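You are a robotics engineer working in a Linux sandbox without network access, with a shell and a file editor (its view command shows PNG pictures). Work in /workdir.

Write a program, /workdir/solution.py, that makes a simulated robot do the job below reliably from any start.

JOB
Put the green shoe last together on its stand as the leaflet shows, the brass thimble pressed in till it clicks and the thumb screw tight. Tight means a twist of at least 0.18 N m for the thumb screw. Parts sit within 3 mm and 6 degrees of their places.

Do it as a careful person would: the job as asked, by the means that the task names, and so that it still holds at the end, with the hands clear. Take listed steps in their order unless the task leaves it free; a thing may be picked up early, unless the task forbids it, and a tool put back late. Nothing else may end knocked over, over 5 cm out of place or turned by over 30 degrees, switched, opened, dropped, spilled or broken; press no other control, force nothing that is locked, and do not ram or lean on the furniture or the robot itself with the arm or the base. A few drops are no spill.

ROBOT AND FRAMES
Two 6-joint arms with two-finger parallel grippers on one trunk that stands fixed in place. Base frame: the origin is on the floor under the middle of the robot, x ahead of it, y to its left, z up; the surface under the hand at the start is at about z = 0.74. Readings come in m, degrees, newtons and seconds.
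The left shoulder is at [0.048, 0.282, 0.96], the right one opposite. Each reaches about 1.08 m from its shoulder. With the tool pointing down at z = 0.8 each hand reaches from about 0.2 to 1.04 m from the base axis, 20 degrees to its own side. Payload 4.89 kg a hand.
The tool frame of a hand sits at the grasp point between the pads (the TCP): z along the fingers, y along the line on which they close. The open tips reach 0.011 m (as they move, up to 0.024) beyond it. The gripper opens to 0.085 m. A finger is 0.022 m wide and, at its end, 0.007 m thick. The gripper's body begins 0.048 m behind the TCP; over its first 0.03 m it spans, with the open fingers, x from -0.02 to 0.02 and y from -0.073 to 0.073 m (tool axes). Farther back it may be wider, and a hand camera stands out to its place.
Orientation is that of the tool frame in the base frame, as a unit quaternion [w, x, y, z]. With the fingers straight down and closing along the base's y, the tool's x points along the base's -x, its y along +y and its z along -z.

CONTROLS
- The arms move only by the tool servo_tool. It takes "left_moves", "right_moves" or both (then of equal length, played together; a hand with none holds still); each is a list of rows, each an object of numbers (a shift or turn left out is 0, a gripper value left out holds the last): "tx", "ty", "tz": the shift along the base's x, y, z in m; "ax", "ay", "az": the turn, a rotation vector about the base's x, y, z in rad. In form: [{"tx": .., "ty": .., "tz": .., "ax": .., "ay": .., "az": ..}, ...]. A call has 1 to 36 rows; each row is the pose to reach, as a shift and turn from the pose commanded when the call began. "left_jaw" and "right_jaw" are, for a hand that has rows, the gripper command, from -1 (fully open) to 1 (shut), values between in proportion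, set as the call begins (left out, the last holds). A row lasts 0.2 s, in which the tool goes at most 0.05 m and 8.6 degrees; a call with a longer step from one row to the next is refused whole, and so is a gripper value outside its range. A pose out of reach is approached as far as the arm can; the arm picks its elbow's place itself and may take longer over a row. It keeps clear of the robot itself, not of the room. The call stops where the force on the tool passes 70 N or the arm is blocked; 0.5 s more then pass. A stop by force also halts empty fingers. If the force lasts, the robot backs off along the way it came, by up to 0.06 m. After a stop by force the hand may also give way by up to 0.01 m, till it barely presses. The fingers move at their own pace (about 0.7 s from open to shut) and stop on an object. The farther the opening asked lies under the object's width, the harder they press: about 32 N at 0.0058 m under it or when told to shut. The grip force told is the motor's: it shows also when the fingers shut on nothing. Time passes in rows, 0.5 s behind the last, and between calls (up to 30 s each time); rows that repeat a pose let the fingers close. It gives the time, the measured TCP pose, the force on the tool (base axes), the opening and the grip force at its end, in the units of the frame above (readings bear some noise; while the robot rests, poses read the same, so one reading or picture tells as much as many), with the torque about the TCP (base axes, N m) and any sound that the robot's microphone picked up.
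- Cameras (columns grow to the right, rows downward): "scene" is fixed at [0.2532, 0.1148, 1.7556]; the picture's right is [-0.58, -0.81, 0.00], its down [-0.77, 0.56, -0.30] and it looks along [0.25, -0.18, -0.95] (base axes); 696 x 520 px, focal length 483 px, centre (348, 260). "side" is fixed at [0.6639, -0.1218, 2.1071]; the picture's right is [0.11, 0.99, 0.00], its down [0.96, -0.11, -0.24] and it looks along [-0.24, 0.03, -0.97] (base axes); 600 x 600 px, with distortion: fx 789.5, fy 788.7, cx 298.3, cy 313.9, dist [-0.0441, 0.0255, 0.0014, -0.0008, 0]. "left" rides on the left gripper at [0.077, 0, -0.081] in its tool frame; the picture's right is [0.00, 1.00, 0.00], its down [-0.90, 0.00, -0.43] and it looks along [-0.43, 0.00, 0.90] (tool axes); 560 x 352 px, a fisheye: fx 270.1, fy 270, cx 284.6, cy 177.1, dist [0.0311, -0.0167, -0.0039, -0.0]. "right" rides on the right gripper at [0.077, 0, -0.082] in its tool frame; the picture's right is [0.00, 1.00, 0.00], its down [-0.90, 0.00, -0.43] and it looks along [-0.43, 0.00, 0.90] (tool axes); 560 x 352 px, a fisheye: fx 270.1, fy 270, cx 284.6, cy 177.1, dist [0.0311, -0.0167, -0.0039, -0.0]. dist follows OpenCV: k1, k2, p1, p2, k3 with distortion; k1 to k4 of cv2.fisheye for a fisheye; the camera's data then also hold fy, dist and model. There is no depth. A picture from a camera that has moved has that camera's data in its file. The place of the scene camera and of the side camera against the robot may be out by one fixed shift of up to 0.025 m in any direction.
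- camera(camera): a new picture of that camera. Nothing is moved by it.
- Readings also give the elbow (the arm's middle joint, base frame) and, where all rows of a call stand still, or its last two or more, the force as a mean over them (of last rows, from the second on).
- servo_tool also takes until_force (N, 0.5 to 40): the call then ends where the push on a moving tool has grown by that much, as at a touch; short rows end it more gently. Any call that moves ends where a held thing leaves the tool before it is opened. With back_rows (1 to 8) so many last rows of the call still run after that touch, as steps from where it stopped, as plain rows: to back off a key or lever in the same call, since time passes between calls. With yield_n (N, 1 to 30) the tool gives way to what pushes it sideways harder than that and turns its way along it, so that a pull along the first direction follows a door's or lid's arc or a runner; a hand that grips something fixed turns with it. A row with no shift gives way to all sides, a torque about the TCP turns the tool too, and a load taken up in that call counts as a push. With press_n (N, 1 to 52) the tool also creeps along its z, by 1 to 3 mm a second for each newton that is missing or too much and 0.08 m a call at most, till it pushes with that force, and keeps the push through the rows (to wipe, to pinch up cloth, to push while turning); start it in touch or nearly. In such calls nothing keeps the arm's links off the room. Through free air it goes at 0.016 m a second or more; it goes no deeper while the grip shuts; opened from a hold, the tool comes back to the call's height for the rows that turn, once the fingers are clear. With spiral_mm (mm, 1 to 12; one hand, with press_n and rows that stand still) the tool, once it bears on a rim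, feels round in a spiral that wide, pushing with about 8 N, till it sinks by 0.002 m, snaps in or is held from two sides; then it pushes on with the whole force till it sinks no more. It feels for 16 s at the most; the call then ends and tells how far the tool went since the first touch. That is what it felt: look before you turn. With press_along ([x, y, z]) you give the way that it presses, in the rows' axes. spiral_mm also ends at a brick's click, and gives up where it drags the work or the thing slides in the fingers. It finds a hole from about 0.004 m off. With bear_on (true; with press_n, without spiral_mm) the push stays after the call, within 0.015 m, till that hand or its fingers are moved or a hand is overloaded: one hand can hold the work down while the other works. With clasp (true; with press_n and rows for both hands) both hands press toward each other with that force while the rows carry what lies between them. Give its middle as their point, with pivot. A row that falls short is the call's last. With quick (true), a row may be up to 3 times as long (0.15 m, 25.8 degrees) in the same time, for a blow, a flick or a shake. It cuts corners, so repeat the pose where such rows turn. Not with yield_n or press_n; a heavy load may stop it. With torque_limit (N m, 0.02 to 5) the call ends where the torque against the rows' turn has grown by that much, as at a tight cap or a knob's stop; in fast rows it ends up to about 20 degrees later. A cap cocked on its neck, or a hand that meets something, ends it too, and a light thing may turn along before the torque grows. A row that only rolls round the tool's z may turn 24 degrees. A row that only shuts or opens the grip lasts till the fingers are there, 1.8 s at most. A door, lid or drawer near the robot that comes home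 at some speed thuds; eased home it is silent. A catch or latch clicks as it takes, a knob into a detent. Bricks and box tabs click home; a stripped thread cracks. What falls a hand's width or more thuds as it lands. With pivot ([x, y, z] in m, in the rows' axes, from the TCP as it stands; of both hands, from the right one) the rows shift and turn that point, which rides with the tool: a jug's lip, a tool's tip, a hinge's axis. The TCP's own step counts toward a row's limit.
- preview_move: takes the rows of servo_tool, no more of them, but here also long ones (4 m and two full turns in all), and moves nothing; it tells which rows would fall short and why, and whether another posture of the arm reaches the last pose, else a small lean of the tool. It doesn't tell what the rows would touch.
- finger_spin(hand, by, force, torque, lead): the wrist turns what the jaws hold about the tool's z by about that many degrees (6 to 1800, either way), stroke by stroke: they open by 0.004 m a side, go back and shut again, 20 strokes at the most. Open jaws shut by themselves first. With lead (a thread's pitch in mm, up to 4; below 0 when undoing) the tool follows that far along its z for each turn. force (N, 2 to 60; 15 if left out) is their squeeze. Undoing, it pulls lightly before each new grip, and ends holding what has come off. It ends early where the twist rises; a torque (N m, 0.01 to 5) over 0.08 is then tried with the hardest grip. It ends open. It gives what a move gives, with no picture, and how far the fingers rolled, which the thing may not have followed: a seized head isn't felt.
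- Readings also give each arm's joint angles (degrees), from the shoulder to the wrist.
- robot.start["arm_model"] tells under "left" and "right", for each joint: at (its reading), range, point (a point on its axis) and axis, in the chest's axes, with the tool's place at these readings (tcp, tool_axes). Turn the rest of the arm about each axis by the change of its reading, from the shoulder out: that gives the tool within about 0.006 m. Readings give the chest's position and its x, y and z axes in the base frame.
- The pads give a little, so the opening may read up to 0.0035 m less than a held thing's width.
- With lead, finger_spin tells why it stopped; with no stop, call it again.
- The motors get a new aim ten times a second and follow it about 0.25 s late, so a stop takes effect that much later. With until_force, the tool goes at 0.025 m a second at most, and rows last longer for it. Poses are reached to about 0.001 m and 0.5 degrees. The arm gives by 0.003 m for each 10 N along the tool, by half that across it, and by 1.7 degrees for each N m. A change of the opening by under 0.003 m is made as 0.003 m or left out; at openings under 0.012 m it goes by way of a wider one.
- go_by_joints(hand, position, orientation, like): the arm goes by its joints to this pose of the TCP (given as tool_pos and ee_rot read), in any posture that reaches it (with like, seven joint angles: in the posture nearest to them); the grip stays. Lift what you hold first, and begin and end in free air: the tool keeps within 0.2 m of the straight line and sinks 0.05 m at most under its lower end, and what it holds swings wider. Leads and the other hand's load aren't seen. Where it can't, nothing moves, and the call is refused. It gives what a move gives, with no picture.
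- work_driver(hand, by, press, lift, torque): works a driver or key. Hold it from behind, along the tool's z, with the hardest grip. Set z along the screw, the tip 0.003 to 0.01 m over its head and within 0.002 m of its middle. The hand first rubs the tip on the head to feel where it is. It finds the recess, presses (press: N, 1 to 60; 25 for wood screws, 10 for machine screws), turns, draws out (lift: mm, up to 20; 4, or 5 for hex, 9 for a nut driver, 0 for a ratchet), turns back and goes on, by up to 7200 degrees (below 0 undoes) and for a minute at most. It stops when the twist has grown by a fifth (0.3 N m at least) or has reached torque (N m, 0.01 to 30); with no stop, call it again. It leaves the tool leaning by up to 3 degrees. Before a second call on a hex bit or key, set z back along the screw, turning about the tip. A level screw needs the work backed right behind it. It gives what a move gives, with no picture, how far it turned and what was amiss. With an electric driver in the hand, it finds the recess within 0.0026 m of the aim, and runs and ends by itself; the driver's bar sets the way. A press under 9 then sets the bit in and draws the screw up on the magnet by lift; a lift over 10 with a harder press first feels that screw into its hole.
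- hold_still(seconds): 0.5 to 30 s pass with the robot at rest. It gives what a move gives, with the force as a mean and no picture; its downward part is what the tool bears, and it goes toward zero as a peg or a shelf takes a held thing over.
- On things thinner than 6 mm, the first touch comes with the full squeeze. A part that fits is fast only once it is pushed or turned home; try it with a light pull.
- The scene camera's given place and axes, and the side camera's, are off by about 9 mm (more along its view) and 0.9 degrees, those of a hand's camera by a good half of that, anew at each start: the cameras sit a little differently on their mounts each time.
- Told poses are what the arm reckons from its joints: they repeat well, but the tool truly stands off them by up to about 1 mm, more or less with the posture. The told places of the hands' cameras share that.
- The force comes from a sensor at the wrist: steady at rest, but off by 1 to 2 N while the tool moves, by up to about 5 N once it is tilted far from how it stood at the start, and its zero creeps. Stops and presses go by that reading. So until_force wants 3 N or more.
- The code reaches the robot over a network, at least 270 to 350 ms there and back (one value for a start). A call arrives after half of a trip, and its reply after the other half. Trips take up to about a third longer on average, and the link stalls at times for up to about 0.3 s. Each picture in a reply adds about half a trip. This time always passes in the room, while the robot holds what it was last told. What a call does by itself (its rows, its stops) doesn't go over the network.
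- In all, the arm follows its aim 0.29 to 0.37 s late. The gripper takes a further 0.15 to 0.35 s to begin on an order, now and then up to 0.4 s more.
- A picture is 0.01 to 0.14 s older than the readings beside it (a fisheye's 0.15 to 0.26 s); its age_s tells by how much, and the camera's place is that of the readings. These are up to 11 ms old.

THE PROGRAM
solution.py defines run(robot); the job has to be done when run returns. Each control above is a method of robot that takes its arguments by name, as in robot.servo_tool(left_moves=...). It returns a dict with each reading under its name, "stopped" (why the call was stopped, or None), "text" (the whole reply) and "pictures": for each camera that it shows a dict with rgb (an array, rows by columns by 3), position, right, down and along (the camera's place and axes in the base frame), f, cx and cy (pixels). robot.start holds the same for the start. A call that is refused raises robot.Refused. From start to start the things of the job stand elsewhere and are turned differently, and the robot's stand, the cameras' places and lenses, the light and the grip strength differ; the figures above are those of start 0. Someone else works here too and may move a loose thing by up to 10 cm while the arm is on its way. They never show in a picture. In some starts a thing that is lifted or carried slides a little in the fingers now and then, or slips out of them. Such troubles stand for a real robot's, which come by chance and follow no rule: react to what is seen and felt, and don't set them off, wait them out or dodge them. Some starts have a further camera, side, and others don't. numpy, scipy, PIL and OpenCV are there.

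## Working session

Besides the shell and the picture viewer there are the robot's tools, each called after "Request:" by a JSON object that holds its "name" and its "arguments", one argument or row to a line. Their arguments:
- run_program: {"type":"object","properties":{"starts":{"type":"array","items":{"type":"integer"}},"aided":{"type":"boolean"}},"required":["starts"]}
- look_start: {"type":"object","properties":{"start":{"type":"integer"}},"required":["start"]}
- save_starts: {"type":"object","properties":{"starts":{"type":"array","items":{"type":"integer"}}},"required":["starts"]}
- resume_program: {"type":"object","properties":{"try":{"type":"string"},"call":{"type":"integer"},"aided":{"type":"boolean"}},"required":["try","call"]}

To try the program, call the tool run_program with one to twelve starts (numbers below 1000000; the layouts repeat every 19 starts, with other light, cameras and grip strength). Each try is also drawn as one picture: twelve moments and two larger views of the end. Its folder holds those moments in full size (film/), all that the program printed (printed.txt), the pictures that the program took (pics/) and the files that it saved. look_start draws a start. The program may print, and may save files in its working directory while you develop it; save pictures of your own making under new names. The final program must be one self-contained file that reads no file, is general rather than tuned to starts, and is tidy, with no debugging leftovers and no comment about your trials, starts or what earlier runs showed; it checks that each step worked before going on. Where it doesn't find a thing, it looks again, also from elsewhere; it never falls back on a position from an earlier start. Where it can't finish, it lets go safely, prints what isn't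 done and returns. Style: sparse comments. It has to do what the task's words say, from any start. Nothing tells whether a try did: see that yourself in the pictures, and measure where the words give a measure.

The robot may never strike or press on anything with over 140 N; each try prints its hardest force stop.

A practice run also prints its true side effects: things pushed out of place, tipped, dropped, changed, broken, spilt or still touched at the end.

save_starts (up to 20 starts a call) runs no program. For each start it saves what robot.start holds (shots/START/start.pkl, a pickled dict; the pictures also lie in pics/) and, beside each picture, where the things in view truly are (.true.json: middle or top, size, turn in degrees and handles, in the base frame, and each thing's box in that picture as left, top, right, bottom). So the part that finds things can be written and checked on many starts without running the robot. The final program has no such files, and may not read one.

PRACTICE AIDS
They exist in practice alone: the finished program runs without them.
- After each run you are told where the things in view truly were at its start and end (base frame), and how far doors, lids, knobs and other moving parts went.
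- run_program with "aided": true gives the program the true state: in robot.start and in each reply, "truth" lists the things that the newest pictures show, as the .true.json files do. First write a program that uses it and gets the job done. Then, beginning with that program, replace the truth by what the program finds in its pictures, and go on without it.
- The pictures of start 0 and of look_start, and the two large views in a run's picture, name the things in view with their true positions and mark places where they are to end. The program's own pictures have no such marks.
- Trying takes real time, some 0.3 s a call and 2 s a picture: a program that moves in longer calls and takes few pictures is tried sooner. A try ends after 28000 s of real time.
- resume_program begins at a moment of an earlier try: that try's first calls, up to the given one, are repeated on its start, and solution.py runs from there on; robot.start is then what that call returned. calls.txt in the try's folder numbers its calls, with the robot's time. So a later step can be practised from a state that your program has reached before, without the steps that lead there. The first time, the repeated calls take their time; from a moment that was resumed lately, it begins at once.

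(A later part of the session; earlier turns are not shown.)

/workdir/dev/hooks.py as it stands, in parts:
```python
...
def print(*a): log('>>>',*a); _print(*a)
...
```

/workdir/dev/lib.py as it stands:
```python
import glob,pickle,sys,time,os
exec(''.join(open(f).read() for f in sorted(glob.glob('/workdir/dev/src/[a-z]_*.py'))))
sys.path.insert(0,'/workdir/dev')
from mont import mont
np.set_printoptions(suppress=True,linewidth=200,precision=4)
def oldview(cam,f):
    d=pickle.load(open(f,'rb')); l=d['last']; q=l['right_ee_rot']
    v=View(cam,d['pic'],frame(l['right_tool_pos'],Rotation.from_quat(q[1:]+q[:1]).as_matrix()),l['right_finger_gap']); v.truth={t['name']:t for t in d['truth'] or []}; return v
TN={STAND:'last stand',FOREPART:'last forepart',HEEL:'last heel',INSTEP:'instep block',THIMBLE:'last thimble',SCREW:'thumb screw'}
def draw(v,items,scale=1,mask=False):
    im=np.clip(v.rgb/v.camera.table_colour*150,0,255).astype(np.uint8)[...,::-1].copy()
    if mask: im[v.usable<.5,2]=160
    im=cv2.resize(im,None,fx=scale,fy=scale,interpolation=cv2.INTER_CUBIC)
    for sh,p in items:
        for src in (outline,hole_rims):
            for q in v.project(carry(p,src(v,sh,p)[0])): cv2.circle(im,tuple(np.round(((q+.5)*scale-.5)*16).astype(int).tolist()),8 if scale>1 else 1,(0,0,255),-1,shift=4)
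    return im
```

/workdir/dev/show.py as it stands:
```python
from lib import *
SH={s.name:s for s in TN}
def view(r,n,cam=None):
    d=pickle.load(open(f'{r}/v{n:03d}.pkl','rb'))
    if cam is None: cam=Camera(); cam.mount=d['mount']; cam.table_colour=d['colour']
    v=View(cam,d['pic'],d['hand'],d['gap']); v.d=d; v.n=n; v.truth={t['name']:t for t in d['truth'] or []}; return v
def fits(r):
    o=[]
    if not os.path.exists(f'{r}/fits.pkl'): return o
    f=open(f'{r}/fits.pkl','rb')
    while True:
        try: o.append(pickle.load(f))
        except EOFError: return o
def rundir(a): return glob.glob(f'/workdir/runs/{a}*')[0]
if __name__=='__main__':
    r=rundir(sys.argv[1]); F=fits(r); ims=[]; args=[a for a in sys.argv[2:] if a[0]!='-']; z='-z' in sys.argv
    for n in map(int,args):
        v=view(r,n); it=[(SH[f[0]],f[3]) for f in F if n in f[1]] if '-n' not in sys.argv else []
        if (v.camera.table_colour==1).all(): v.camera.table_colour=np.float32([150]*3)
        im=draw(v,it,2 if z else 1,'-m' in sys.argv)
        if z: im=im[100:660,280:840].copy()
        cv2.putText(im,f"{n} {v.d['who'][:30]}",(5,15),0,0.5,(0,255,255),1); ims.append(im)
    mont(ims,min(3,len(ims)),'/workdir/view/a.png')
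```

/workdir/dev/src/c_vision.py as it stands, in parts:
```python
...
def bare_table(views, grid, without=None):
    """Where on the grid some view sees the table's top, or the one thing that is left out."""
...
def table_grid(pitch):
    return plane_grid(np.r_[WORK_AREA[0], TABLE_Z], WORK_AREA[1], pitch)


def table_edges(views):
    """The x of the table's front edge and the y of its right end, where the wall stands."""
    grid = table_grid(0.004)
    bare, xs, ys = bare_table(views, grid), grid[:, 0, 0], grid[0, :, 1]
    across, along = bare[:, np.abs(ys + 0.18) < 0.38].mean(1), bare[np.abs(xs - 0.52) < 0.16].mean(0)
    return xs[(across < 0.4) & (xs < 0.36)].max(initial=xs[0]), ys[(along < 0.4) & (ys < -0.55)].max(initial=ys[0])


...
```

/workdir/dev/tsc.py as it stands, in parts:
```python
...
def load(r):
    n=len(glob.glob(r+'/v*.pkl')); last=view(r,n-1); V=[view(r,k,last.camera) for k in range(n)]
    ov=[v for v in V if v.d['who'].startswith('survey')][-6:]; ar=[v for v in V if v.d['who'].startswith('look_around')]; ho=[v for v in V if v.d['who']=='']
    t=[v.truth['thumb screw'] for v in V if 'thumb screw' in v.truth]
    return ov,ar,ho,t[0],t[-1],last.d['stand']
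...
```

```bash
cd /workdir/dev; cat src/g_job.py
```

```text
# ---------------------------------------------------------------- the job

# Where the finger tips go on a green part (mm), the hand's turn on it, its width there, and how far it slides home.
Grip = namedtuple("Grip", "point turn width way", defaults=[0])
GRIPS = {FOREPART: Grip((-1.3, 32.5, 6), 90, 0.080, 0.016), HEEL: Grip((1, -70.7, 36), 0, 0.0775, 0.034),
         INSTEP: Grip((3.8, -9, 35.5), 90, 0.046, 0.012)}
WAISTS = {FOREPART: Grip((4, -14, 20), 90, 0.053), HEEL: Grip((0, -64, 25), 90, 0.052)}
# The part that takes a pin, its head's middle, width and offset on the pads, its shaft's length and how deep it is put.
Pin = namedtuple("Pin", "part head width aside length depth")
PINS = {THIMBLE: Pin(HEEL, 0.0045, 0.020, 0.0045, 0.026, 0.014), SCREW: Pin(INSTEP, 0.0115, 0.026, 0.002, 0.033, 0.029)}
# How each thing may shift (mm) and turn (degrees) between the pads, in the hand's axes.
SLIDES = {FOREPART: (0.7, 0.4, 5, 1, 6, 1), HEEL: (0.7, 0.3, 5, 0.5, 3, 0.3), INSTEP: (0.3, 0.3, 5, 0.5, 3, 0.5)}
SURE = {FOREPART: 0.65, HEEL: 0.65, INSTEP: 0.65, THIMBLE: 0.5, SCREW: 0.33}
SURVEYS = ([(0.62, -0.38), (0.62, -0.12), (0.62, 0.12), (0.40, 0.12), (0.40, -0.12), (0.40, -0.38)],
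           [(0.56, -0.39), (0.56, -0.2), (0.56, 0.0), (0.56, 0.22), (0.36, 0.22), (0.36, 0.0), (0.36, -0.26)])
HOVER_Z = 0.845
TWIST = 0.26
MOST_TROUBLES = 16


def facing(yaw):
    """Of the two hand yaws that close along one line, the one that keeps the camera off the leaflet."""
    return (yaw + 90) % 180 - 90


def aim(point, distance, yaw, pitch):
    """Hand pose that puts the camera at that distance from the point, looking at it."""
    hand = tool((0, 0, 0), yaw, pitch)
    return frame(point - carry(hand, (0.077 - 0.43 * distance, 0, -0.082 + 0.903 * distance))) @ hand


def grasp_pose(grip, pose, flip=0):
    return tool(carry(pose, np.array(grip.point) * MM) + reach(grip.width) * UP, facing(heading(pose[:3, 0]) + grip.turn) + flip)


def slanted_grasp(shape, pose):
    """Takes a lying pin by its head at a slant, so that the hand can stand it up."""
    pin, slant = PINS[shape], tool((0, 0, 0), shape.yaw(pose), -40)
    return frame(carry(pose, pin.head * UP) - carry(slant, (-pin.aside, 0, reach(pin.width) - 0.0055))) @ slant


def hover(shape, pose):
    return tool((*shape.spot(pose)[:2], HOVER_Z), facing(shape.yaw(pose) + (GRIPS[shape].turn if shape in GRIPS else 0)))


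def rests_on_table(shape, pose):
    low = carry(pose, shape.skin)[:, 2].min() - TABLE_Z
    return abs(low) < 0.004 and abs(np.arccos(np.clip(pose[2, 2], -1, 1)) - np.arccos(shape.rest[2, 2])) < 8 * DEG


class Job:
    def __init__(self, robot):
        self.robot, self.arm, self.camera = robot, Arm(robot, "right"), Camera()
        self.overview, self.stand = [], None
        self.placed, self.astray = {}, {}
        self.load = self.grip = None
        self.clicked = self.tight = self.centred = False
        self.failed_grasps = []

    # ------------------------------------------------------------ getting about and looking

    def look(self):
        picture = self.robot.camera(camera="right")["pictures"]["right"]
        return View(self.camera, picture, self.arm.pose, self.arm.gap)

    def clear_height(self, hand):
        """How high the TCP has to be for the hand and its load to pass over all but the leaflet."""
        tops = [carry(pose, shape.skin)[:, 2].max() for shape, pose in self.placed.items()]
        points, margin = hand_points(0), 0.03
        if self.load:
            points, margin = np.r_[points, carry(self.grip, self.load.skin)], 0.018
        return max([0.83 if self.astray else 0.8, *tops]) + margin + hand[2, 3] - carry(hand, points)[:, 2].min()

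    def travel(self, target, gap=None):
        """Up, across and down. Sideways only on the robot's side of the stand's middle, clear of the leaflet."""
        start, corners = self.arm.pose, []
        if norm(difference(target, start)[:2]) > 0.03 or norm(difference(target, start)[3:]) > 30 * DEG:
            height = max(map(self.clear_height, [start, *self.arm.path(start, target, 1, 20)]))
            lane = 0.42 if self.stand is None else self.stand[0, 3] - 0.02
            for pose, limit in ((start, np.inf), (start, lane), (target, lane), (target, np.inf)):
                corners.append(frame((min(pose[0, 3], limit), pose[1, 3], max(pose[2, 3], height)), pose[:3, :3]))
        self.arm.move(*corners, target, gap=gap, step=0.025 if self.load else 0.04)

    def leaflet(self, points):
        return leaflet_depth(self.overview, self.stand, points)

    def can_go(self, hand):
        return self.leaflet(carry(hand, hand_points(0.08))).max() < 0 and self.arm.can_reach(hand)

    def rise(self):
        hand = self.arm.pose
        top = raised(hand, max(self.clear_height(hand) - hand[2, 3], 0))
        self.arm.follow(self.arm.path(hand, top, 0.015) + [top])

    def make_room(self):
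        left = Arm(self.robot, "left")
        for arm in (left, self.arm):
            x, y, z = arm.pose[:3, 3]
            arm.move(tool((x - 0.04, y, max(z, 1.06))), gap=0.085)
        left.move(tool((0.4, 0.55, 1.06)))

    def survey(self, pattern=0):
        if self.arm.pose[2, 3] < 1.03:
            self.travel(tool((0.40, -0.3, 1.045), 0, -10), gap=0.085)
        views = []
        for x, y in SURVEYS[pattern]:
            self.arm.move(tool((x, y, 1.045), 0, -10))
            views.append(self.look())
        self.overview = views

    def look_around(self, point):
        views = []
        for yaw, pitch in ((-80, -15), (-60, 18), (0, 20), (60, 18), (80, -15)):
            for hand in (aim(point, 0.24, yaw, pitch), aim(point, 0.24, yaw, 0)):
                hand[:2, 3] = np.clip(hand[:2, 3], (0.28, -0.47), (self.stand[0, 3] + 0.05, 0.3))
                if wrist_is_clear(hand) and self.can_go(hand):
                    self.travel(hand, gap=0.085)
                    views.append(self.look())
                    break
        return views

    def calibrate(self):
        """Finds the stand and corrects the camera's mount on its white line."""
        self.camera.table_colour = table_colour(self.overview, (WORK_AREA[0], (0.18, 0.35)))
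        for _, guess in search(STAND, self.overview, WORK_AREA)[:2]:
            views = []
            for yaw, pitch, along in ((0, 0, 0), (-80, -15, 0.04), (-80, 15, -0.04), (0, -20, 0), (80, 15, 0.04), (80, -15, -0.04)):
                self.arm.move(aim(carry(guess, (0, along, 0)), 0.25, yaw, pitch))
                views.append(self.look())
            turns = [fit_white_line(views[:1], guess @ about("z", turn)) for turn in (0, 180)]
            stand, share = fit_white_line(views, max(turns, key=lambda t: t[1])[0], calibrate=True)
            if share > 0.7:
                self.stand, _ = fit_white_line(views + self.overview, stand, calibrate=True)
                return
            self.camera.mount = np.eye(4)
        raise Trouble("the stand wasn't found")

    def beside(self, shape):
        return [(other, pose) for other, pose in self.placed.items() if other is not shape]

    def inspect(self):
        """Measures the green parts on the stand, looking along the last from both ends."""
        views, along = [], facing(STAND.yaw(self.stand))
        for yaw in sorted((along - 90, along + 90), key=lambda yaw: abs(yaw - tool_yaw(self.arm.pose))):
            self.travel(aim(carry(self.stand, (0, 0, 0.03)), 0.21, yaw, 0), gap=0.085)
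            views.append(self.look())
        stand, share = fit(STAND, views, self.stand, (3, 3, 2, 0.2, 0.2, 2), beside=self.beside(STAND))
        if share < 0.5:
            raise Trouble("the stand has moved")
        self.stand = level((*stand[:2, 3], self.stand[2, 3]), STAND.yaw(stand))
        for part in GRIPS:
            if part in self.placed and not (part is INSTEP and SCREW in self.placed):
                pose, share = fit(part, views, self.placed[part], (3, 3, 1, 0.3, 0.3, 3), beside=self.beside(part))
                if share < 0.45:
                    self.astray[part] = carry(self.placed.pop(part), part.middle)
                    raise Trouble(f"the {part.name} isn't in its place")
                self.placed[part] = pose

    def seat(self, shape):
        """Where a thing belongs, given the parts that are in place."""
        if shape in PINS:
            part = PINS[shape].part
            x, y, _ = carry(self.placed[part], np.array(part.holes[0][1]) * MM)
            return frame((x, y, self.stand[2, 3] + TOP * MM + 0.0008))
        base = self.stand if shape is FOREPART else self.placed[FOREPART]
        return level((*base[:2, 3], self.stand[2, 3] + 0.0008), heading(base[:3, 0])) @ frame((0, 0.0003 * (shape is HEEL), 0))

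    # ------------------------------------------------------------ finding things

    def close_look(self, shape, guess):
        """Follows a guess until the shape rests right under the hand: its pose and the views, or None."""
        for _ in range(3):
            spot, hand, views = shape.spot(guess), hover(shape, guess), []
            if not self.on_free_table(spot) or not self.can_go(hand):
                return None
            for turn in (np.copysign(60, tool_yaw(hand)), 0) if shape in PINS else (0,):
                self.travel(hand @ about("z", turn), gap=0.075)
                views.append(self.look())
            guess, sure = locate(shape, views, spot, 0.05 if shape is SCREW else 0.12)
            if sure < SURE[shape]:
                return None
            if norm(shape.spot(guess) - spot) < 0.015:
                return guess, views
        return None

    def on_free_table(self, spot):
        """The leaflet's drawings look much like the parts, and its white margin like the screw."""
        return off_stand(self.stand, spot) > 0 and self.leaflet(spot) < -0.007

    def find_resting(self, shape):
        guesses = [pose for _, pose in search(shape, self.overview, WORK_AREA) if self.on_free_table(shape.spot(pose))]
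        for guess in guesses[:4]:
            if shape is SCREW:
                guess, sure = locate(shape, self.look_around(shape.spot(guess)), shape.spot(guess), 0.03)
                if sure < 0.25:
                    continue
            found = self.close_look(shape, guess)
            if found:
                return found
        return None

    def find_astray(self, shape):
        others = self.beside(shape)
        for other in GRIPS:
            if shape in GRIPS and other is not shape and other not in self.placed:
                others += [(other, pose) for score, pose in search(other, self.overview, WORK_AREA)[:1] if score > 0.72]
        near, spread = (self.astray[shape], 0.12) if shape in self.astray else (self.stand[:3, 3], 0.25)
        points = [point for point in stray_points(shape, self.overview, near, spread, others)[:10]
                  if self.leaflet(point * (1, 1, 0) + TABLE_Z * UP) < -0.003]
        for point in points[:3]:
            views = self.look_around(point)
            for centre in stray_points(shape, views, point, 0.04, others)[:1]:
                pose, sure = locate_stray(shape, views, centre, others, [self.seat(shape)])
                if sure > 0.6 * SURE[shape]:
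                    return rests_on_table(shape, pose) and self.close_look(shape, pose) or (pose, views)
        return None

    def find(self, shape):
        """The thing's pose and the views that show it."""
        ways = self.find_resting, self.find_astray
        for way in ways[::-1] if shape in self.astray else ways:
            found = way(shape)
            if found:
                return found
        raise Trouble(f"the {shape.name} wasn't found")

    # ------------------------------------------------------------ taking up and putting down

    def close_on(self, shape, hand, width, slack=0.005):
        self.failed_grasps.append(hand)
        if self.arm.feel(hand, 6):
            raise Trouble(f"something is in the way to the {shape.name}")
        self.arm.jaws(0)
        if self.arm.empty or not width - slack < self.arm.gap < width + 0.005:
            self.arm.jaws(width + 0.012)
            raise Trouble(f"the fingers missed the {shape.name}")
        self.failed_grasps.clear()

    def is_untried(self, hand):
        steps = (difference(hand, other) for other in self.failed_grasps)
        return all(norm(step[:3]) > 0.012 or norm(step[3:]) > 18 * DEG for step in steps)

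    def check_load(self):
        if self.arm.empty:
            raise Trouble(f"the {self.load.name} slipped out of the fingers")

    def lift(self, shape, pose):
        self.astray.pop(shape, None)
        self.load, self.grip = shape, inv(self.arm.pose) @ pose
        self.arm.move(raised(self.arm.pose, 0.015), step=0.005)
        self.check_load()

    def let_go(self):
        self.arm.jaws(min(self.arm.gap + 0.013, 0.085))
        self.load = None
        self.arm.move(self.arm.pose @ frame((0, 0, -0.035)), step=0.012)
        self.rise()

    def free_lane(self, without=None):
        """Frame on the table with bare top along its x, for a thing and the slanting hand behind it."""
        room = room_map(self.overview, without)

        def worth(place):
            x, y, yaw = place
            least = room(carry(level((x, y, 0), yaw), np.outer(np.linspace(-0.01, 0.09, 6), (1, 0, 0)))).min()
            return min(least, 0.08) - 0.05 * np.hypot(x - 0.44, y + 0.35) - 1e-4 * abs(yaw - 90)

        x, y, yaw = max(box(np.arange(0.36, self.stand[0, 3], 0.02), np.arange(-0.39, 0.2, 0.02), (70, 90, 110)), key=worth)
        return level((x, y, TABLE_Z), yaw)

    def put_down(self, laying):
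        """Lays the load in the lane and returns how it should have come to rest."""
        shape, (hand, _) = self.load, laying.best(self.load, self.grip, self.arm.gap)
        self.travel(raised(hand, 0.03))
        self.arm.feel(raised(hand, -0.002), 4, 0.002)
        self.check_load()
        self.let_go()
        return shape.resting(shape.spot(hand @ self.grip), shape.yaw(hand @ self.grip))

    def lay_out(self, shape, pose, heights):
        """Takes up a thing however it lies and lays it on bare table as it should lie."""
        laying = Laying(self.free_lane((shape, pose)))
        options = [(hand, width) for _, hand, width in grasps(shape, pose, heights, laying) if self.is_untried(hand)]
        for hand, width in options[:60]:
            if self.arm.can_reach(hand @ frame((0, 0, -0.055)), hand):
                self.travel(hand @ frame((0, 0, -0.055)), gap=min(width + 0.011, 0.085))
                self.close_on(shape, hand, width, slack=width)
                self.lift(shape, pose)
                return self.put_down(laying)
        self.failed_grasps.clear()
        raise Trouble(f"the {shape.name} can't be grasped")

    def handy_grasp(self, shape, pose, heights):
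        """The grasp from which a thing can go straight to its place, if it lies so."""
        if shape in GRIPS:
            hand = grasp_pose(GRIPS[shape], pose)
            if abs(wrist_turn(self.seat(shape) @ inv(pose) @ hand)) > 160:
                hand = grasp_pose(GRIPS[shape], pose, 180)
        else:
            hand = slanted_grasp(shape, pose)
            if abs(wrist_turn(hand)) > 150 or not wrist_is_clear(hand) or crowding(hand, PINS[shape].width, heights) > 5:
                return None
        return hand if rests_on_table(shape, pose) and self.is_untried(hand) and self.can_go(raised(hand, 0.06)) else None

    def is_seated(self, shape, pose):
        seat = self.seat(shape)
        miss = carry(pose, shape.middle) - carry(seat, shape.middle)
        if shape in PINS:
            return norm(miss[:2]) < 0.004 and abs(miss[2]) < 0.02 and pose[2, 2] > np.cos(12 * DEG)
        turn = difference(pose, seat)[3:] / DEG
        return (norm(miss[:2]) < (0.007 if shape is FOREPART else 0.0025) and abs(miss[2]) < 0.0025
                and norm(turn[:2]) < 3 and abs(turn[2]) < 6)

    def fetch(self, shape):
        """Takes a thing up, ready to go to its place. False if it turns out to be there already."""
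        pose, views = self.find(shape)
        if self.is_seated(shape, pose):
            self.astray.pop(shape, None)
            self.placed[shape] = pose
            return False
        for _ in range(4):
            views += best_views(self.overview, shape.spot(pose), 3)
            heights = height_map(shape, pose, views, self.stand, self.beside(shape), self.leaflet)
            hand = self.handy_grasp(shape, pose, heights)
            if hand is not None:
                (self.take_pin if shape in PINS else self.take_part)(shape, pose, hand)
                return True
            laid = self.lay_out(shape, pose, heights)
            found = self.close_look(shape, laid)
            if not found:
                self.astray[shape] = shape.spot(laid)
                raise Trouble(f"the {shape.name} didn't stay as it was laid")
            pose, views = found
        raise Trouble(f"the {shape.name} doesn't lie handy")

    # ------------------------------------------------------------ the green parts

    def watch_load(self):
        """Keeps track of a part that slides or swings in the fingers."""
        self.check_load()
        view = self.look()
        contact = view.hand @ frame((0, 0, reach(view.gap) - 0.003))
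        pose, share = max((fit(self.load, [view], view.hand @ self.grip, SLIDES[self.load], contact, (*wide, 5, 3, 2, 2))
                           for wide in ((), (14, 8), (26, 14, 8))), key=lambda f: f[1])
        if share < 0.35:
            raise Trouble(f"the {self.load.name} sits askew in the fingers")
        self.grip = inv(view.hand) @ pose

    def take_part(self, shape, pose, hand):
        self.travel(raised(hand, HOVER_Z - hand[2, 3]), gap=GRIPS[shape].width + 0.018)
        self.close_on(shape, hand, GRIPS[shape].width)
        self.lift(shape, fit(shape, [self.look()], pose, (2, 2, 0.1, 0.2, 0.2, 3))[0])
        self.arm.move(raised(hand, 0.04), step=0.015)
        self.watch_load()

    def height_over(self, seat):
        return (carry(self.arm.pose @ self.grip, self.load.skin) - carry(seat, self.load.skin))[:, 2].max()

    def lower_home(self, seat):
        """Lowers the held part till it bears, feeling round if it catches; True if it got all the way down."""
        for feel_round in (False, True, False):
            if feel_round:
                self.arm.press(10, spiral_mm=3)
            else:
                self.arm.feel(raised(self.arm.pose, -self.height_over(seat) - 0.004), 6, 0.002)
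            self.watch_load()
            if self.height_over(seat) < 0.003:
                return True
        return False

    def fit_part(self, shape):
        if self.fetch(shape):
            seat = self.seat(shape)
            # The instep block comes down a little toward the toe, to pass the heel's front edge.
            way_in = seat @ frame((0, 0.002 * (shape is INSTEP), 0))
            self.travel(raised(way_in @ inv(self.grip), 0.042))
            for _ in range(2):
                self.watch_load()
                self.arm.feel(raised(way_in @ inv(self.grip), GRIPS[shape].way + 0.004), 6)
                self.arm.settle(raised(seat @ inv(self.grip), GRIPS[shape].way + 0.002))
                if self.lower_home(seat):
                    break
                self.arm.move(raised(self.arm.pose, 0.04 - (self.arm.pose @ self.grip - seat)[2, 3]), step=0.005)
            else:
                raise Trouble(f"the {shape.name} didn't go home")
            self.placed[shape] = seat
            self.let_go()
        self.inspect()
        if shape is INSTEP:
            self.survey()

    def misfit(self, shape):
        """How far the ends of a part lie off their places."""
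        ends = shape.pieces[[0, -1]].mean(1)
        return norm((carry(self.placed[shape], ends) - carry(self.stand, ends))[:, :2], axis=1).max()

    def centre_last(self):
        """Shifts the last back onto the white line: tightening the screw tends to turn it."""
        self.inspect()
        for _ in range(4):
            shape = max(FOREPART, HEEL, key=self.misfit)
            if self.misfit(shape) < 0.0015:
                break
            hand, home = (grasp_pose(WAISTS[shape], pose) for pose in (self.placed[shape], self.stand))
            home = tool((*home[:2, 3], hand[2, 3]), tool_yaw(hand) + wrap(shape.yaw(self.stand) - shape.yaw(self.placed[shape])))
            self.travel(raised(hand, 0.07), gap=0.072)
            self.close_on(shape, hand, WAISTS[shape].width)
            self.arm.feel(home, 12, 0.001)
            self.let_go()
            self.placed[shape] = self.stand.copy()
            self.inspect()
        if max(map(self.misfit, (FOREPART, HEEL))) > 0.0028:
            raise Trouble("the last lies off the white line")
        self.centred = True

    # ------------------------------------------------------------ thimble and screw

    def take_pin(self, shape, pose, hand):
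        width = PINS[shape].width
        self.travel(raised(hand @ frame((0, 0, -0.03)), 0.02), gap=width + 0.014)
        self.arm.move(hand @ frame((0, 0, -0.02)))
        self.close_on(shape, hand, width)
        self.lift(shape, pose)
        self.grip[1, 3] = 0

    def set_pin(self, shape):
        if shape in self.placed or not self.fetch(shape):
            return
        seat, pin = self.seat(shape), PINS[shape]
        slant = tool((0, 0, 0), 0, -np.arctan2(self.grip[0, 2], -self.grip[2, 2]) / DEG)
        entry = frame(seat[:3, 3] + pin.length * UP - carry(slant, self.grip[:3, 3])) @ slant
        self.travel(raised(entry, 0.015))
        self.check_load()
        self.arm.settle(raised(entry, 0.002))
        self.arm.feel(raised(entry, -pin.depth), 4, 0.002)
        for options in ({}, {"spiral_mm": 4}):
            if self.arm.pose[2, 3] > entry[2, 3] - 0.006:
                self.arm.press(8, **options)
        self.check_load()
        if self.arm.pose[2, 3] > entry[2, 3] - 0.006:
            raise Trouble(f"the {shape.name} didn't find its hole")
        self.placed[shape] = seat
        self.let_go()

    def head_height(self, shape):
        """Feels for the pin's head with shut fingers and stays on it."""
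        mouth = self.seat(shape)[:3, 3]
        self.travel(tool(mouth + 0.07 * UP), gap=0)
        if not self.arm.feel(tool(mouth + (0.004 + reach(0)) * UP), 4, 0.002):
            self.astray[shape] = self.placed.pop(shape)[:3, 3]
            raise Trouble(f"the {shape.name} isn't in its hole")
        return self.arm.pose[2, 3] - reach(0) - mouth[2]

    def press_thimble(self):
        self.set_pin(THIMBLE)
        self.head_height(THIMBLE)
        for force in (12, 20, 28, 36, 44):
            self.arm.press(force, 8)
            if any(sound in self.arm.reply["text"].partition("heard")[2] for sound in ("snap", "click")):
                break
        else:
            if self.arm.pose[2, 3] - reach(0) - self.seat(THIMBLE)[2, 3] > 0.0086:
                raise Trouble("the thimble didn't click")
        self.clicked = True
        self.rise()
        self.inspect()

    def tighten_screw(self):
        self.set_pin(SCREW)
        mouth, height = self.seat(SCREW)[:3, 3], self.head_height(SCREW)
        self.arm.move(tool(mouth + 0.06 * UP), gap=0.04)
        self.close_on(SCREW, tool(mouth + (height - 0.011 + reach(0.026)) * UP), 0.026)
        for _ in range(6):
            self.arm.reply = self.robot.finger_spin(hand="right", by=1200, lead=1, torque=TWIST)
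            if "rose to the torque" in self.arm.reply["text"]:
                break
        else:
            raise Trouble("the thumb screw doesn't get tight")
        self.rise()
        height = self.head_height(SCREW)
        self.rise()
        if height > 0.018:
            raise Trouble("the thumb screw is jammed")
        self.tight = True

    # ------------------------------------------------------------ the whole

    def steps_left(self):
        steps = [(self.stand is not None, "stand found", self.calibrate),
                 *((part in self.placed, f"{part.name} in its place", partial(self.fit_part, part)) for part in GRIPS),
                 (self.clicked, "thimble pressed in", self.press_thimble),
                 (self.tight, "thumb screw tight", self.tighten_screw),
                 (self.centred, "last centred on the stand", self.centre_last)]
        return {name: step for done, name, step in steps if not done}

    def free_hand(self):
        shape = self.load
        if shape and self.arm.empty:
            self.load, self.astray[shape] = None, self.arm.pose[:3, 3]
            self.arm.jaws(0.04 if shape in PINS else 0.085)
        self.rise()
        if self.load:
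            self.astray[shape] = shape.spot(self.put_down(Laying(self.free_lane())))

    def work(self, troubles):
        if not self.overview:
            self.make_room()
        self.free_hand()
        self.survey(troubles % 2)
        if self.placed:
            self.inspect()
        while steps := self.steps_left():
            next(iter(steps.values()))()

    def withdraw(self):
        self.free_hand()
        if self.arm.pose[2, 3] < 1.0:
            self.travel(tool((0.40, -0.3, 1.0)), gap=0.085)


def run(robot):
    job = Job(robot)
    for troubles in range(MOST_TROUBLES):
        try:
            job.work(troubles)
            break
        except (Trouble, robot.Refused) as trouble:
            print(f"Trouble: {trouble}")
    try:
        job.withdraw()
    except (Trouble, robot.Refused) as trouble:
        print(f"Trouble: {trouble}")
    left = job.steps_left()
    print("Not done: " + ", ".join(left) if left else "The last is put together.")
```

```bash
cd /workdir/dev; cat hooks.py; echo ----; cat r5.py; echo ----; cat sub.py; echo ---; cat st.py; echo ---; cat lg.sh cn.sh; echo ---; cat drops.py; ls ../runs | tail -20
```

```text
# ---- development hooks
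import pickle, sys, time
np.set_printoptions(suppress=True, linewidth=200, precision=2)
TN={STAND:'last stand',FOREPART:'last forepart',HEEL:'last heel',INSTEP:'instep block',THIMBLE:'last thimble',SCREW:'thumb screw'}
_LOG=open('log.txt','w',buffering=1); _print=print
def log(*a): _print(*a,file=_LOG)
def print(*a): log('>>>',*a); _print(*a)
def six(a,b): return (difference(a,b)/np.repeat([MM,DEG],3)).round(1)
def who(n=2):
    f=sys._getframe(n); o=[]
    while f and len(o)<2:
        if 'self' in f.f_locals and isinstance(f.f_locals['self'],Job) and f.f_code.co_name[0]!='<': o.append(f.f_code.co_name)
        f=f.f_back
    return '<'.join(o)
_N=[0]; _J=[None]
def _look(self):
    _J[0]=self
    r=self.robot.camera(camera="right"); picture=r["pictures"]["right"]
    v=View(self.camera, picture, self.arm.pose, self.arm.gap); v.n=_N[0]; _N[0]+=1; v.truth=r.get('truth')
    pickle.dump(dict(pic=picture,hand=v.hand,gap=v.gap,mount=self.camera.mount,colour=self.camera.table_colour,truth=r.get('truth'),who=who(),stand=self.stand,placed={k.name:p for k,p in self.placed.items()},load=self.load and self.load.name,grip=self.grip,overview=[o.n for o in self.overview if hasattr(o,'n')]),open(f'v{v.n:03d}.pkl','wb'))
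    x=''
    if self.load and r.get('truth'):
        for t in r['truth']:
            if t['name']==TN[self.load]: x=f"true in hand {(carry(inv(v.hand),t['centre'])*1e3).round(1)} tilt {t['tilt']} yaw-hand {wrap(t['yaw']-tool_yaw(v.hand)):.0f}"
    if x or not who().startswith(('survey','calib','insp','look_ar')): log(f'  look {v.n} {who()} {x}')
    return v
Job.look=_look
def _notes(l): return [x[:200] for x in l['text'].split('\n') if not x.startswith(('left_','right_','chest','clock','right joints','left joints')) and 'as much as was asked' not in x]
_follow=Arm.follow
def follow(self,poses,gap=None,**o):
    r=_follow(self,poses,gap,**o); l=self.reply; t=_notes(l)
    if (o and (not r or 'press_n' in o)) or t or not r or (gap==0 and len(poses)==6): log(f"  {l['clock']:.0f}s {who()} {list(o.values())[:1]}{' spiral' if 'spiral_mm' in o else ''} ok={r} off={six(self.pose,poses[-1])[:3]} z={self.pose[2,3]:.4f} F={self.reading('ft_force')} gap={self.gap}",*t, l['stopped'][:90] if not r and not o else '')
    return r
Arm.follow=follow
_fit=fit
def fit(shape,views,pose,spread,*a,**k):
    p,q=_fit(shape,views,pose,spread,*a,**k)
    if sys._getframe(1).f_code.co_name not in ('locate','locate_stray','<listcomp>'):
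        c=frame(shape.pieces.mean((0,1))); S=_J[0].stand; w=who()
        log(f'  fit {shape.name} {w} share={q:.2f} change={six(inv(pose@c)@p@c,np.eye(4))}', f'on stand={six(inv(S)@p@c,c)}' if w.startswith('insp') else '')
        pickle.dump((shape.name,[v.n for v in views],pose,p,q),open('fits.pkl','ab'))
    return p,q
_locate=locate
def locate(shape,views,centre,radius,*a,**k):
    p,q=_locate(shape,views,centre,radius,*a,**k); log(f'  locate {shape.name} sure={q:.2f} at {(shape.spot(p)*1e3).round(1)} yaw {shape.yaw(p):.1f} moved {norm(shape.spot(p)-centre)*1e3:.0f}')
    pickle.dump((shape.name,[v.n for v in views],p,p,q),open('fits.pkl','ab')); return p,q
_search=search
def search(shape,views,region,*a,**k):
    f=_search(shape,views,region,*a,**k); log(f'  search {shape.name}',[(round(float(s),2),(shape.spot(p)[:2]*1e3).round().tolist()) for s,p in f[:4]]); return f
_fwl=fit_white_line
def fit_white_line(views,stand,*a,**k):
    p,q=_fwl(views,stand,*a,**k); log(f'  line share={q:.2f} at {(p[:3,3]*1e3).round(1)} yaw {STAND.yaw(p):.1f} mount {six(views[0].camera.mount,np.eye(4))}'); return p,q
def _wrap(name):
    f=getattr(Job,name)
    def g(self,*a,**k):
        r=f(self,*a,**k); log(f'  {name} ->',np.round(float(r),4)); return r
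    setattr(Job,name,g)
for _n in ('head_height','lower_home'): _wrap(_n)
_crowding=crowding
def crowding(*a):
    c=_crowding(*a)
    if sys._getframe(1).f_code.co_name=='handy_grasp': log(f'  crowding {c:.1f} yaw {tool_yaw(a[0]):.0f}')
    return c
_grasps=grasps
def grasps(shape,pose,*a):
    t=time.process_time(); o=_grasps(shape,pose,*a)
    log(f'  grasps {shape.name} n={len(o)} {time.process_time()-t:.1f}s',[(round(float(c)),round(float(tool_yaw(h))),round(float(np.arccos(np.clip(-h[2,2],-1,1))/DEG)),round(float(w*1e3))) for c,h,w in o[:4]]); return o
_ls=locate_stray
def locate_stray(shape,views,centre,*a):
    p,q=_ls(shape,views,centre,*a); log(f'  locate_stray {shape.name} sure={q:.2f} middle {(carry(p,shape.middle)*1e3).round(1)} z-axis {p[:3,2]} y-axis {p[:3,1]} low {carry(p,shape.skin)[:,2].min():.4f}',*[f"TRUE {t['centre']} tilt {t['tilt']}" for t in views[-1].truth or [] if t['name']==TN[shape]])
    pickle.dump((shape.name,[v.n for v in views],p,p,q),open('fits.pkl','ab')); return p,q
_sp=stray_points
def stray_points(shape,views,near,*a):
    o=_sp(shape,views,near,*a); log(f'  stray_points {shape.name} near {(near*1e3).round()}',[(x*1e3).round().tolist() for x in o[:3]]); return o
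class _Robot:
    def __init__(s,r): s.r=r
    def __getattr__(s,n): return getattr(s.r,n)
    def finger_spin(s,**k):
        l=s.r.finger_spin(**k); log(f"  {l['clock']:.0f}s spin",l['right_tool_pos'],*_notes(l)); return l
_run=run
def run(robot): _run(_Robot(robot))
def restore(robot, run, n):
    job=Job(_Robot(robot)); _J[0]=job; import glob; run=glob.glob(f'/workdir/runs/{run}*')[0]; L=lambda k: pickle.load(open(f'{run}/v{k:03d}.pkl','rb')); d=L(n); SH={s.name:s for s in TN}
    job.camera.mount=d['mount']; job.camera.table_colour=d['colour']; job.stand=d['stand']; job.placed={SH[s]:p for s,p in d['placed'].items()}
    job.load=SH.get(d['load']); job.grip=d['grip']
    job.overview=[View(job.camera,e['pic'],e['hand'],e['gap']) for e in map(L,d['overview'])]; return job
----
def run(robot):
    job=restore(robot,'021_start33',39); a=job.arm
    for shape in (THIMBLE,SCREW):
      guess=None
      for k,(h,v) in enumerate([(0.012,0.008),(0.1,0.025),(0.012,0.025),(0.1,0.008),(0.04,0.008)]*2):
        try:
            found=guess is not None and job.close_look(shape,guess)
            if not found: job.survey(); found=job.find(shape)
            pose,views=found
            H=height_map(shape,pose,views+best_views(job.overview,shape.spot(pose),3),job.stand,job.beside(shape),job.leaflet)
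            L=Laying(level((0.5,-0.36,TABLE_Z),90+37*k%60-30)); _,hand,width=grasps(shape,pose,H,L)[0]
            job.travel(hand@frame((0,0,-0.055)),gap=width+0.011); job.close_on(shape,hand,width,slack=width); job.lift(shape,pose)
            p=raised(L.best(shape,job.grip,a.gap)[0],h); job.travel(p)
            d=frame((0.0,-v,0)) if k<5 else frame((v,0,0)); P=[np.linalg.matrix_power(d,i)@p for i in (1,2,3,4,4,4,4,4,4,4,4,4,4,4,4)]
            a.follow(P,0.05); job.load=None; a.jaws(0.05); job.rise(); job.travel(tool((0.46,-0.36,1.0),0,-10),gap=0.085); w=job.look()
            t=[t for t in w.truth if t['name']==TN[shape]]
            c=np.array(t[0]['centre']); log('RESULT',shape.name,h,v,'y' if k<5 else 'x',((c-carry(P[2]@job.grip,shape.middle))[:2]*1e3).round(),t[0]['tilt'])
            guess=locate(shape,[w],np.r_[c[:2],TABLE_Z],0.02)[0]; job.astray[shape]=c
        except (Trouble,IndexError) as e: log('RESULT',e); guess=None; job.free_hand()
----
def sub(p,*pairs):
    p='/workdir/dev/'+p; s=open(p).read()
    for a,b in pairs:
        assert s.count(a)==1,(p,a,s.count(a)); s=s.replace(a,b)
    open(p,'w').write(s)
def cut(p,a,b,new):
    p='/workdir/dev/'+p; s=open(p).read(); assert s.count(a)==1,(a,s.count(a)); i=s.index(a); j=s.index(b,i) if b else len(s)
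    open(p,'w').write(s[:i]+new+s[j:])
---
# summary of runs: st.py NNN
import sys,glob,re
for r in sorted(sum((glob.glob(f'/workdir/runs/{a}*') for a in sys.argv[1:]),[])):
    L=open(r+'/log.txt').read().split('\n'); last=-1; o=[]
    for l in L:
        m=re.match(r'  look (\d+)',l)
        if m: last=m[1]
        if l.startswith('>>>'): o.append(f"[{last}] "+re.sub(r'the hand was stopped: stopped in row \d+ \(right hand\): ','',l[4:].replace('Trouble: ','')).replace('; the commanded pose is now the measured one','')[:70])
        if ' spiral' in l: o.append(f'[{last}] spiral:'+l.split()[1].split('<')[0])
    print(r.split('/')[-1],'; '.join(o)[:700])
---
#!/bin/bash
# compact log: lg.sh RUN [pattern]
python - "$@" <<'P'
import sys,re,glob
r=glob.glob(f'/workdir/runs/{sys.argv[1]}')+glob.glob(f'/workdir/runs/{sys.argv[1]}*'); L=open(r[0]+'/log.txt').read().split('\n')
pat=sys.argv[2] if len(sys.argv)>2 else '.'; lo=int(sys.argv[3]) if len(sys.argv)>3 else 0; hi=int(sys.argv[4]) if len(sys.argv)>4 else 9999
out=[]; k=0; last=-1
while k<len(L):
    l=L[k]
    m=re.match(r'  look (\d+)',l)
    if m: last=int(m[1])
    if re.match(r'  fit .* watch_load',l):
        g=[l]
        while k+1<len(L) and re.match(r'  fit .* watch_load',L[k+1]): k+=1; g.append(L[k])
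        b=max(g,key=lambda x:float(re.search(r'share=(\S+)',x)[1]))
        if out and out[-1][1].startswith('  look'): out[-1][1]+=' | '+b[b.index('share'):]
    elif re.match(r'  look \d+ \S+ $',l) and 'watch' not in l or l.startswith(('  line','  lies_handy -> 1')) : pass
    else: out.append([last,l])
    k+=1
for n,l in out:
    if re.search(pat,l) and lo<=n<=hi: print(re.sub(r'\s+',' ',l).replace('true in hand','T').replace('watch_load','w').replace('ok=True ','').replace('ok=False','STOP').replace('stopped in row','row')[:170])
P
#!/bin/bash
grep camera /workdir/runs/$1*/calls.txt | sed -n "$(($2+1))p"
---
import sys,glob,re
for r in sorted(sum((glob.glob(f'/workdir/runs/{a}*') for a in sys.argv[1:]),[])):
    L=open(r+'/log.txt').read().split('\n')
    for k,l in enumerate(L):
        if l.startswith('>>>') and re.search('left the tool|slipped|DROP',l):
            near=next((x for x in L[k:] if 'stray_points' in x),''); m=re.match(r'  stray_points (.*) near (\[[^]]*\])',near)
            end=next((j for j in range(k+1,len(L)) if L[j].startswith('>>>') or 'close_on' in L[j] and 'gap=0.0' in L[j] and '[]' in L[j]),len(L)-1)
            t=[re.search(r'sure=(\S+)',x)[1]+' '+x[x.index('TRUE'):] if 'TRUE' in x else re.search(r'sure=(\S+)',x)[1]+'?' for x in L[k:end] if 'locate_stray' in x]
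            print(r.split('/')[-1],L[k-1].split()[1][:22],m and m[1],m and re.sub(r'[. ]+',' ',m[2]),'->',t[-1:] ,len(t),L[end][:50] if L[end].startswith('>>>') else '')
020_start38
020_start39
020_start40
020_start41
020_start42
020_start43
020_start44
020_start45
020_start46
020_start47
020_start48
020_start49
021_start29
021_start30
021_start32
021_start33
021_start35
021_start37
022_start29
023_start33
```

```bash
cd /workdir/dev; cat tsc.py; echo ---; cat ts.py | head -40; ls ../shots | tr '\n' ' '; python - <<'P'
import json,glob
f=glob.glob('/workdir/shots/0/**/*.true.json',recursive=True); print(f)
d=json.load(open(f[0])); print(type(d), [ (t['name'],t.get('centre'),t.get('size')) for t in (d if isinstance(d,list) else d['things'])])
P
```

```text
from show import *
def load(r):
    n=len(glob.glob(r+'/v*.pkl')); last=view(r,n-1); V=[view(r,k,last.camera) for k in range(n)]
    ov=[v for v in V if v.d['who'].startswith('survey')][-6:]; ar=[v for v in V if v.d['who'].startswith('look_around')]; ho=[v for v in V if v.d['who']=='']
    t=[v.truth['thumb screw'] for v in V if 'thumb screw' in v.truth]
    return ov,ar,ho,t[0],t[-1],last.d['stand']
def err(p,t): return f"{norm(SCREW.spot(p)[:2]-t['centre'][:2])*1e3:.0f}mm {SCREW.yaw(p):.0f}°"
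if __name__=='__main__':
  for r in sorted(glob.glob(f'/workdir/runs/{sys.argv[1]}*')):
    ov,ar,ho,t0,t,stand=load(r); s=search(SCREW,ov,WORK_AREA); p=np.r_[t['centre'][:2],TABLE_Z]
    o=f"{r[-7:]} search "+' '.join(f"{'*' if norm(SCREW.spot(q)[:2]-t0['centre'][:2])<0.02 else ''}{sc:.2f}" for sc,q in s[:4])
    q,sure=locate(SCREW,ar,p+(0.005,0.005,0),0.03); o+=f" | around{len(ar)} {sure:.2f} {err(q,t)}"
    for v in ho: q,sure=locate(SCREW,[v],np.r_[v.hand[:2,3],TABLE_Z],0.05); o+=f" | {sure:.2f} {err(q,t)}"
    print(o)
---
from show import *
ims=[]
for a in sys.argv[1:]:
    run,n=a.split(':'); r=rundir(run); n=int(n); v=view(r,n); f=[f for f in fits(r) if n in f[1]][-1]; shape,p=SH[f[0]],f[3]
    c=v.project(carry(p,shape.middle)).astype(int); x,y=np.clip(c[0]-70,0,420),np.clip(c[1]-70,0,212)
    im=draw(v,[(shape,p)],2)[2*y:2*y+280,2*x:2*x+280].copy(); cv2.putText(im,f'{a[-11:]} {f[4]:.2f}',(3,14),0,0.5,(0,255,255),1)
    L=cv2.resize(np.uint8(255*v.likeness(shape.colour)),None,fx=2,fy=2)[2*y:2*y+280,2*x:2*x+280]
    ims.append(np.r_[im,np.dstack([L]*3)])
mont(ims,min(7,len(ims)),'/workdir/view/a.png')
0 1 10 11 12 13 14 15 16 17 18 2 3 4 5 6 7 8 9 ['/workdir/shots/0/pics/000_side.true.json', '/workdir/shots/0/pics/000_scene.true.json', '/workdir/shots/0/pics/000_right.true.json', '/workdir/shots/0/pics/000_left.true.json']
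<class 'dict'> [('last stand', [0.543, -0.076, 0.757], [0.12, 0.26, 0.034]), ('last forepart', [0.394, -0.321, 0.762], [0.083, 0.14, 0.043]), ('last heel', [0.381, 0.085, 0.77], [0.058, 0.09, 0.06]), ('instep block', [0.343, 0.189, 0.753], [0.056, 0.057, 0.027]), ('last thimble', [0.33, -0.127, 0.749], [0.021, 0.02, 0.035]), ('thumb screw', [0.482, 0.125, 0.749], [0.026, 0.026, 0.05]), ('toe cap', [0.582, 0.33, 0.757], [0.142, 0.059, 0.002]), ('side panel', [0.507, 0.286, 0.757], [0.042, 0.051, 0.002]), ('overlay board', [0.495, 0.33, 0.748], [0.17, 0.25, 0.016]), ('side panel', [0.507, 0.374, 0.757], [0.042, 0.051, 0.002]), ('eyestay', [0.45, 0.33, 0.757], [0.018, 0.082, 0.002]), ('eyestay', [0.4, 0.33, 0.757], [0.018, 0.082, 0.002]), ('leaflet', [0.763, -0.048, 0.873], [0.42, 0.193, 0.265]), ('leaflet', [0.784, 0.57, 0.873], [0.42, 0.193, 0.265]), ('stitching pallet', [0.49, 0.57, 0.752], [0.236, 0.236, 0.024]), ('parts block', [0.38, -0.04, 0.761], [0.11, 0.044, 0.042])]
```

```bash
cd /workdir/dev; cat show.py; cat > te.py <<'P'
from show import *
for r in sorted(glob.glob('/workdir/runs/020*')+glob.glob('/workdir/runs/021*')):
    n=len(glob.glob(r+'/v*.pkl')); last=view(r,n-1); V=[view(r,k,last.camera) for k in range(n)]
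    ov=[v for v in V if v.d['who'].startswith('survey')][:6]
    grid=table_grid(0.004); bare=bare_table(ov,grid); xs,ys=grid[:,0,0],grid[0,:,1]
    across=bare[:,np.abs(ys+0.18)<0.38].mean(1); along=bare[np.abs(xs-0.52)<0.16].mean(0)
    k=np.argmax((across[2:]-across[:-2])*(xs[1:-1]<0.35)); j=np.argmax((along[2:]-along[:-2])*(ys[1:-1]<-0.55))
    print(r[-7:],round(xs[k+1],3),(across[k+2]-across[k]).round(2),round(ys[j+1],3),(along[j+2]-along[j]).round(2),np.round(table_edges(ov),3))
P
python te.py
```

```text
from lib import *
SH={s.name:s for s in TN}
def view(r,n,cam=None):
    d=pickle.load(open(f'{r}/v{n:03d}.pkl','rb'))
    if cam is None: cam=Camera(); cam.mount=d['mount']; cam.table_colour=d['colour']
    v=View(cam,d['pic'],d['hand'],d['gap']); v.d=d; v.n=n; v.truth={t['name']:t for t in d['truth'] or []}; return v
def fits(r):
    o=[]
    if not os.path.exists(f'{r}/fits.pkl'): return o
    f=open(f'{r}/fits.pkl','rb')
    while True:
        try: o.append(pickle.load(f))
        except EOFError: return o
def rundir(a): return glob.glob(f'/workdir/runs/{a}*')[0]
if __name__=='__main__':
    r=rundir(sys.argv[1]); F=fits(r); ims=[]; args=[a for a in sys.argv[2:] if a[0]!='-']; z='-z' in sys.argv
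    for n in map(int,args):
        v=view(r,n); it=[(SH[f[0]],f[3]) for f in F if n in f[1]] if '-n' not in sys.argv else []
        if (v.camera.table_colour==1).all(): v.camera.table_colour=np.float32([150]*3)
        im=draw(v,it,2 if z else 1,'-m' in sys.argv)
        if z: im=im[100:660,280:840].copy()
        cv2.putText(im,f"{n} {v.d['who'][:30]}",(5,15),0,0.5,(0,255,255),1); ims.append(im)
    mont(ims,min(3,len(ims)),'/workdir/view/a.png')
start38 0.272 0.76 -0.592 1.0 [ 0.268 -0.592]
start39 0.224 0.72 -0.64 1.0 [ 0.22 -0.64]
start40 0.224 0.69 -0.592 1.0 [ 0.22  -0.592]
start41 0.324 0.65 -0.688 1.0 [ 0.32  -0.688]
start42 0.272 0.41 -0.592 1.0 [ 0.244 -0.592]
start43 0.272 0.67 -0.592 1.0 [ 0.268 -0.592]
start44 0.272 0.43 -0.592 1.0 [ 0.248 -0.592]
start45 0.224 0.68 -0.592 1.0 [ 0.22  -0.592]
start46 0.272 0.39 -0.592 1.0 [ 0.168 -0.592]
start47 0.272 0.64 -0.688 1.0 [ 0.268 -0.688]
start48 0.224 0.74 -0.588 1.0 [ 0.224 -0.592]
start49 0.224 0.71 -0.64 1.0 [ 0.22 -0.64]
start29 0.22 0.62 -0.592 1.0 [ 0.22  -0.592]
start30 0.22 0.56 -0.644 1.0 [ 0.216 -0.644]
start32 0.272 0.79 -0.592 1.0 [ 0.268 -0.592]
start33 0.272 0.46 -0.592 1.0 [ 0.248 -0.592]
start35 0.224 0.71 -0.736 1.0 [ 0.22  -0.736]
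start37 0.272 0.52 -0.688 1.0 [ 0.26  -0.688]
```

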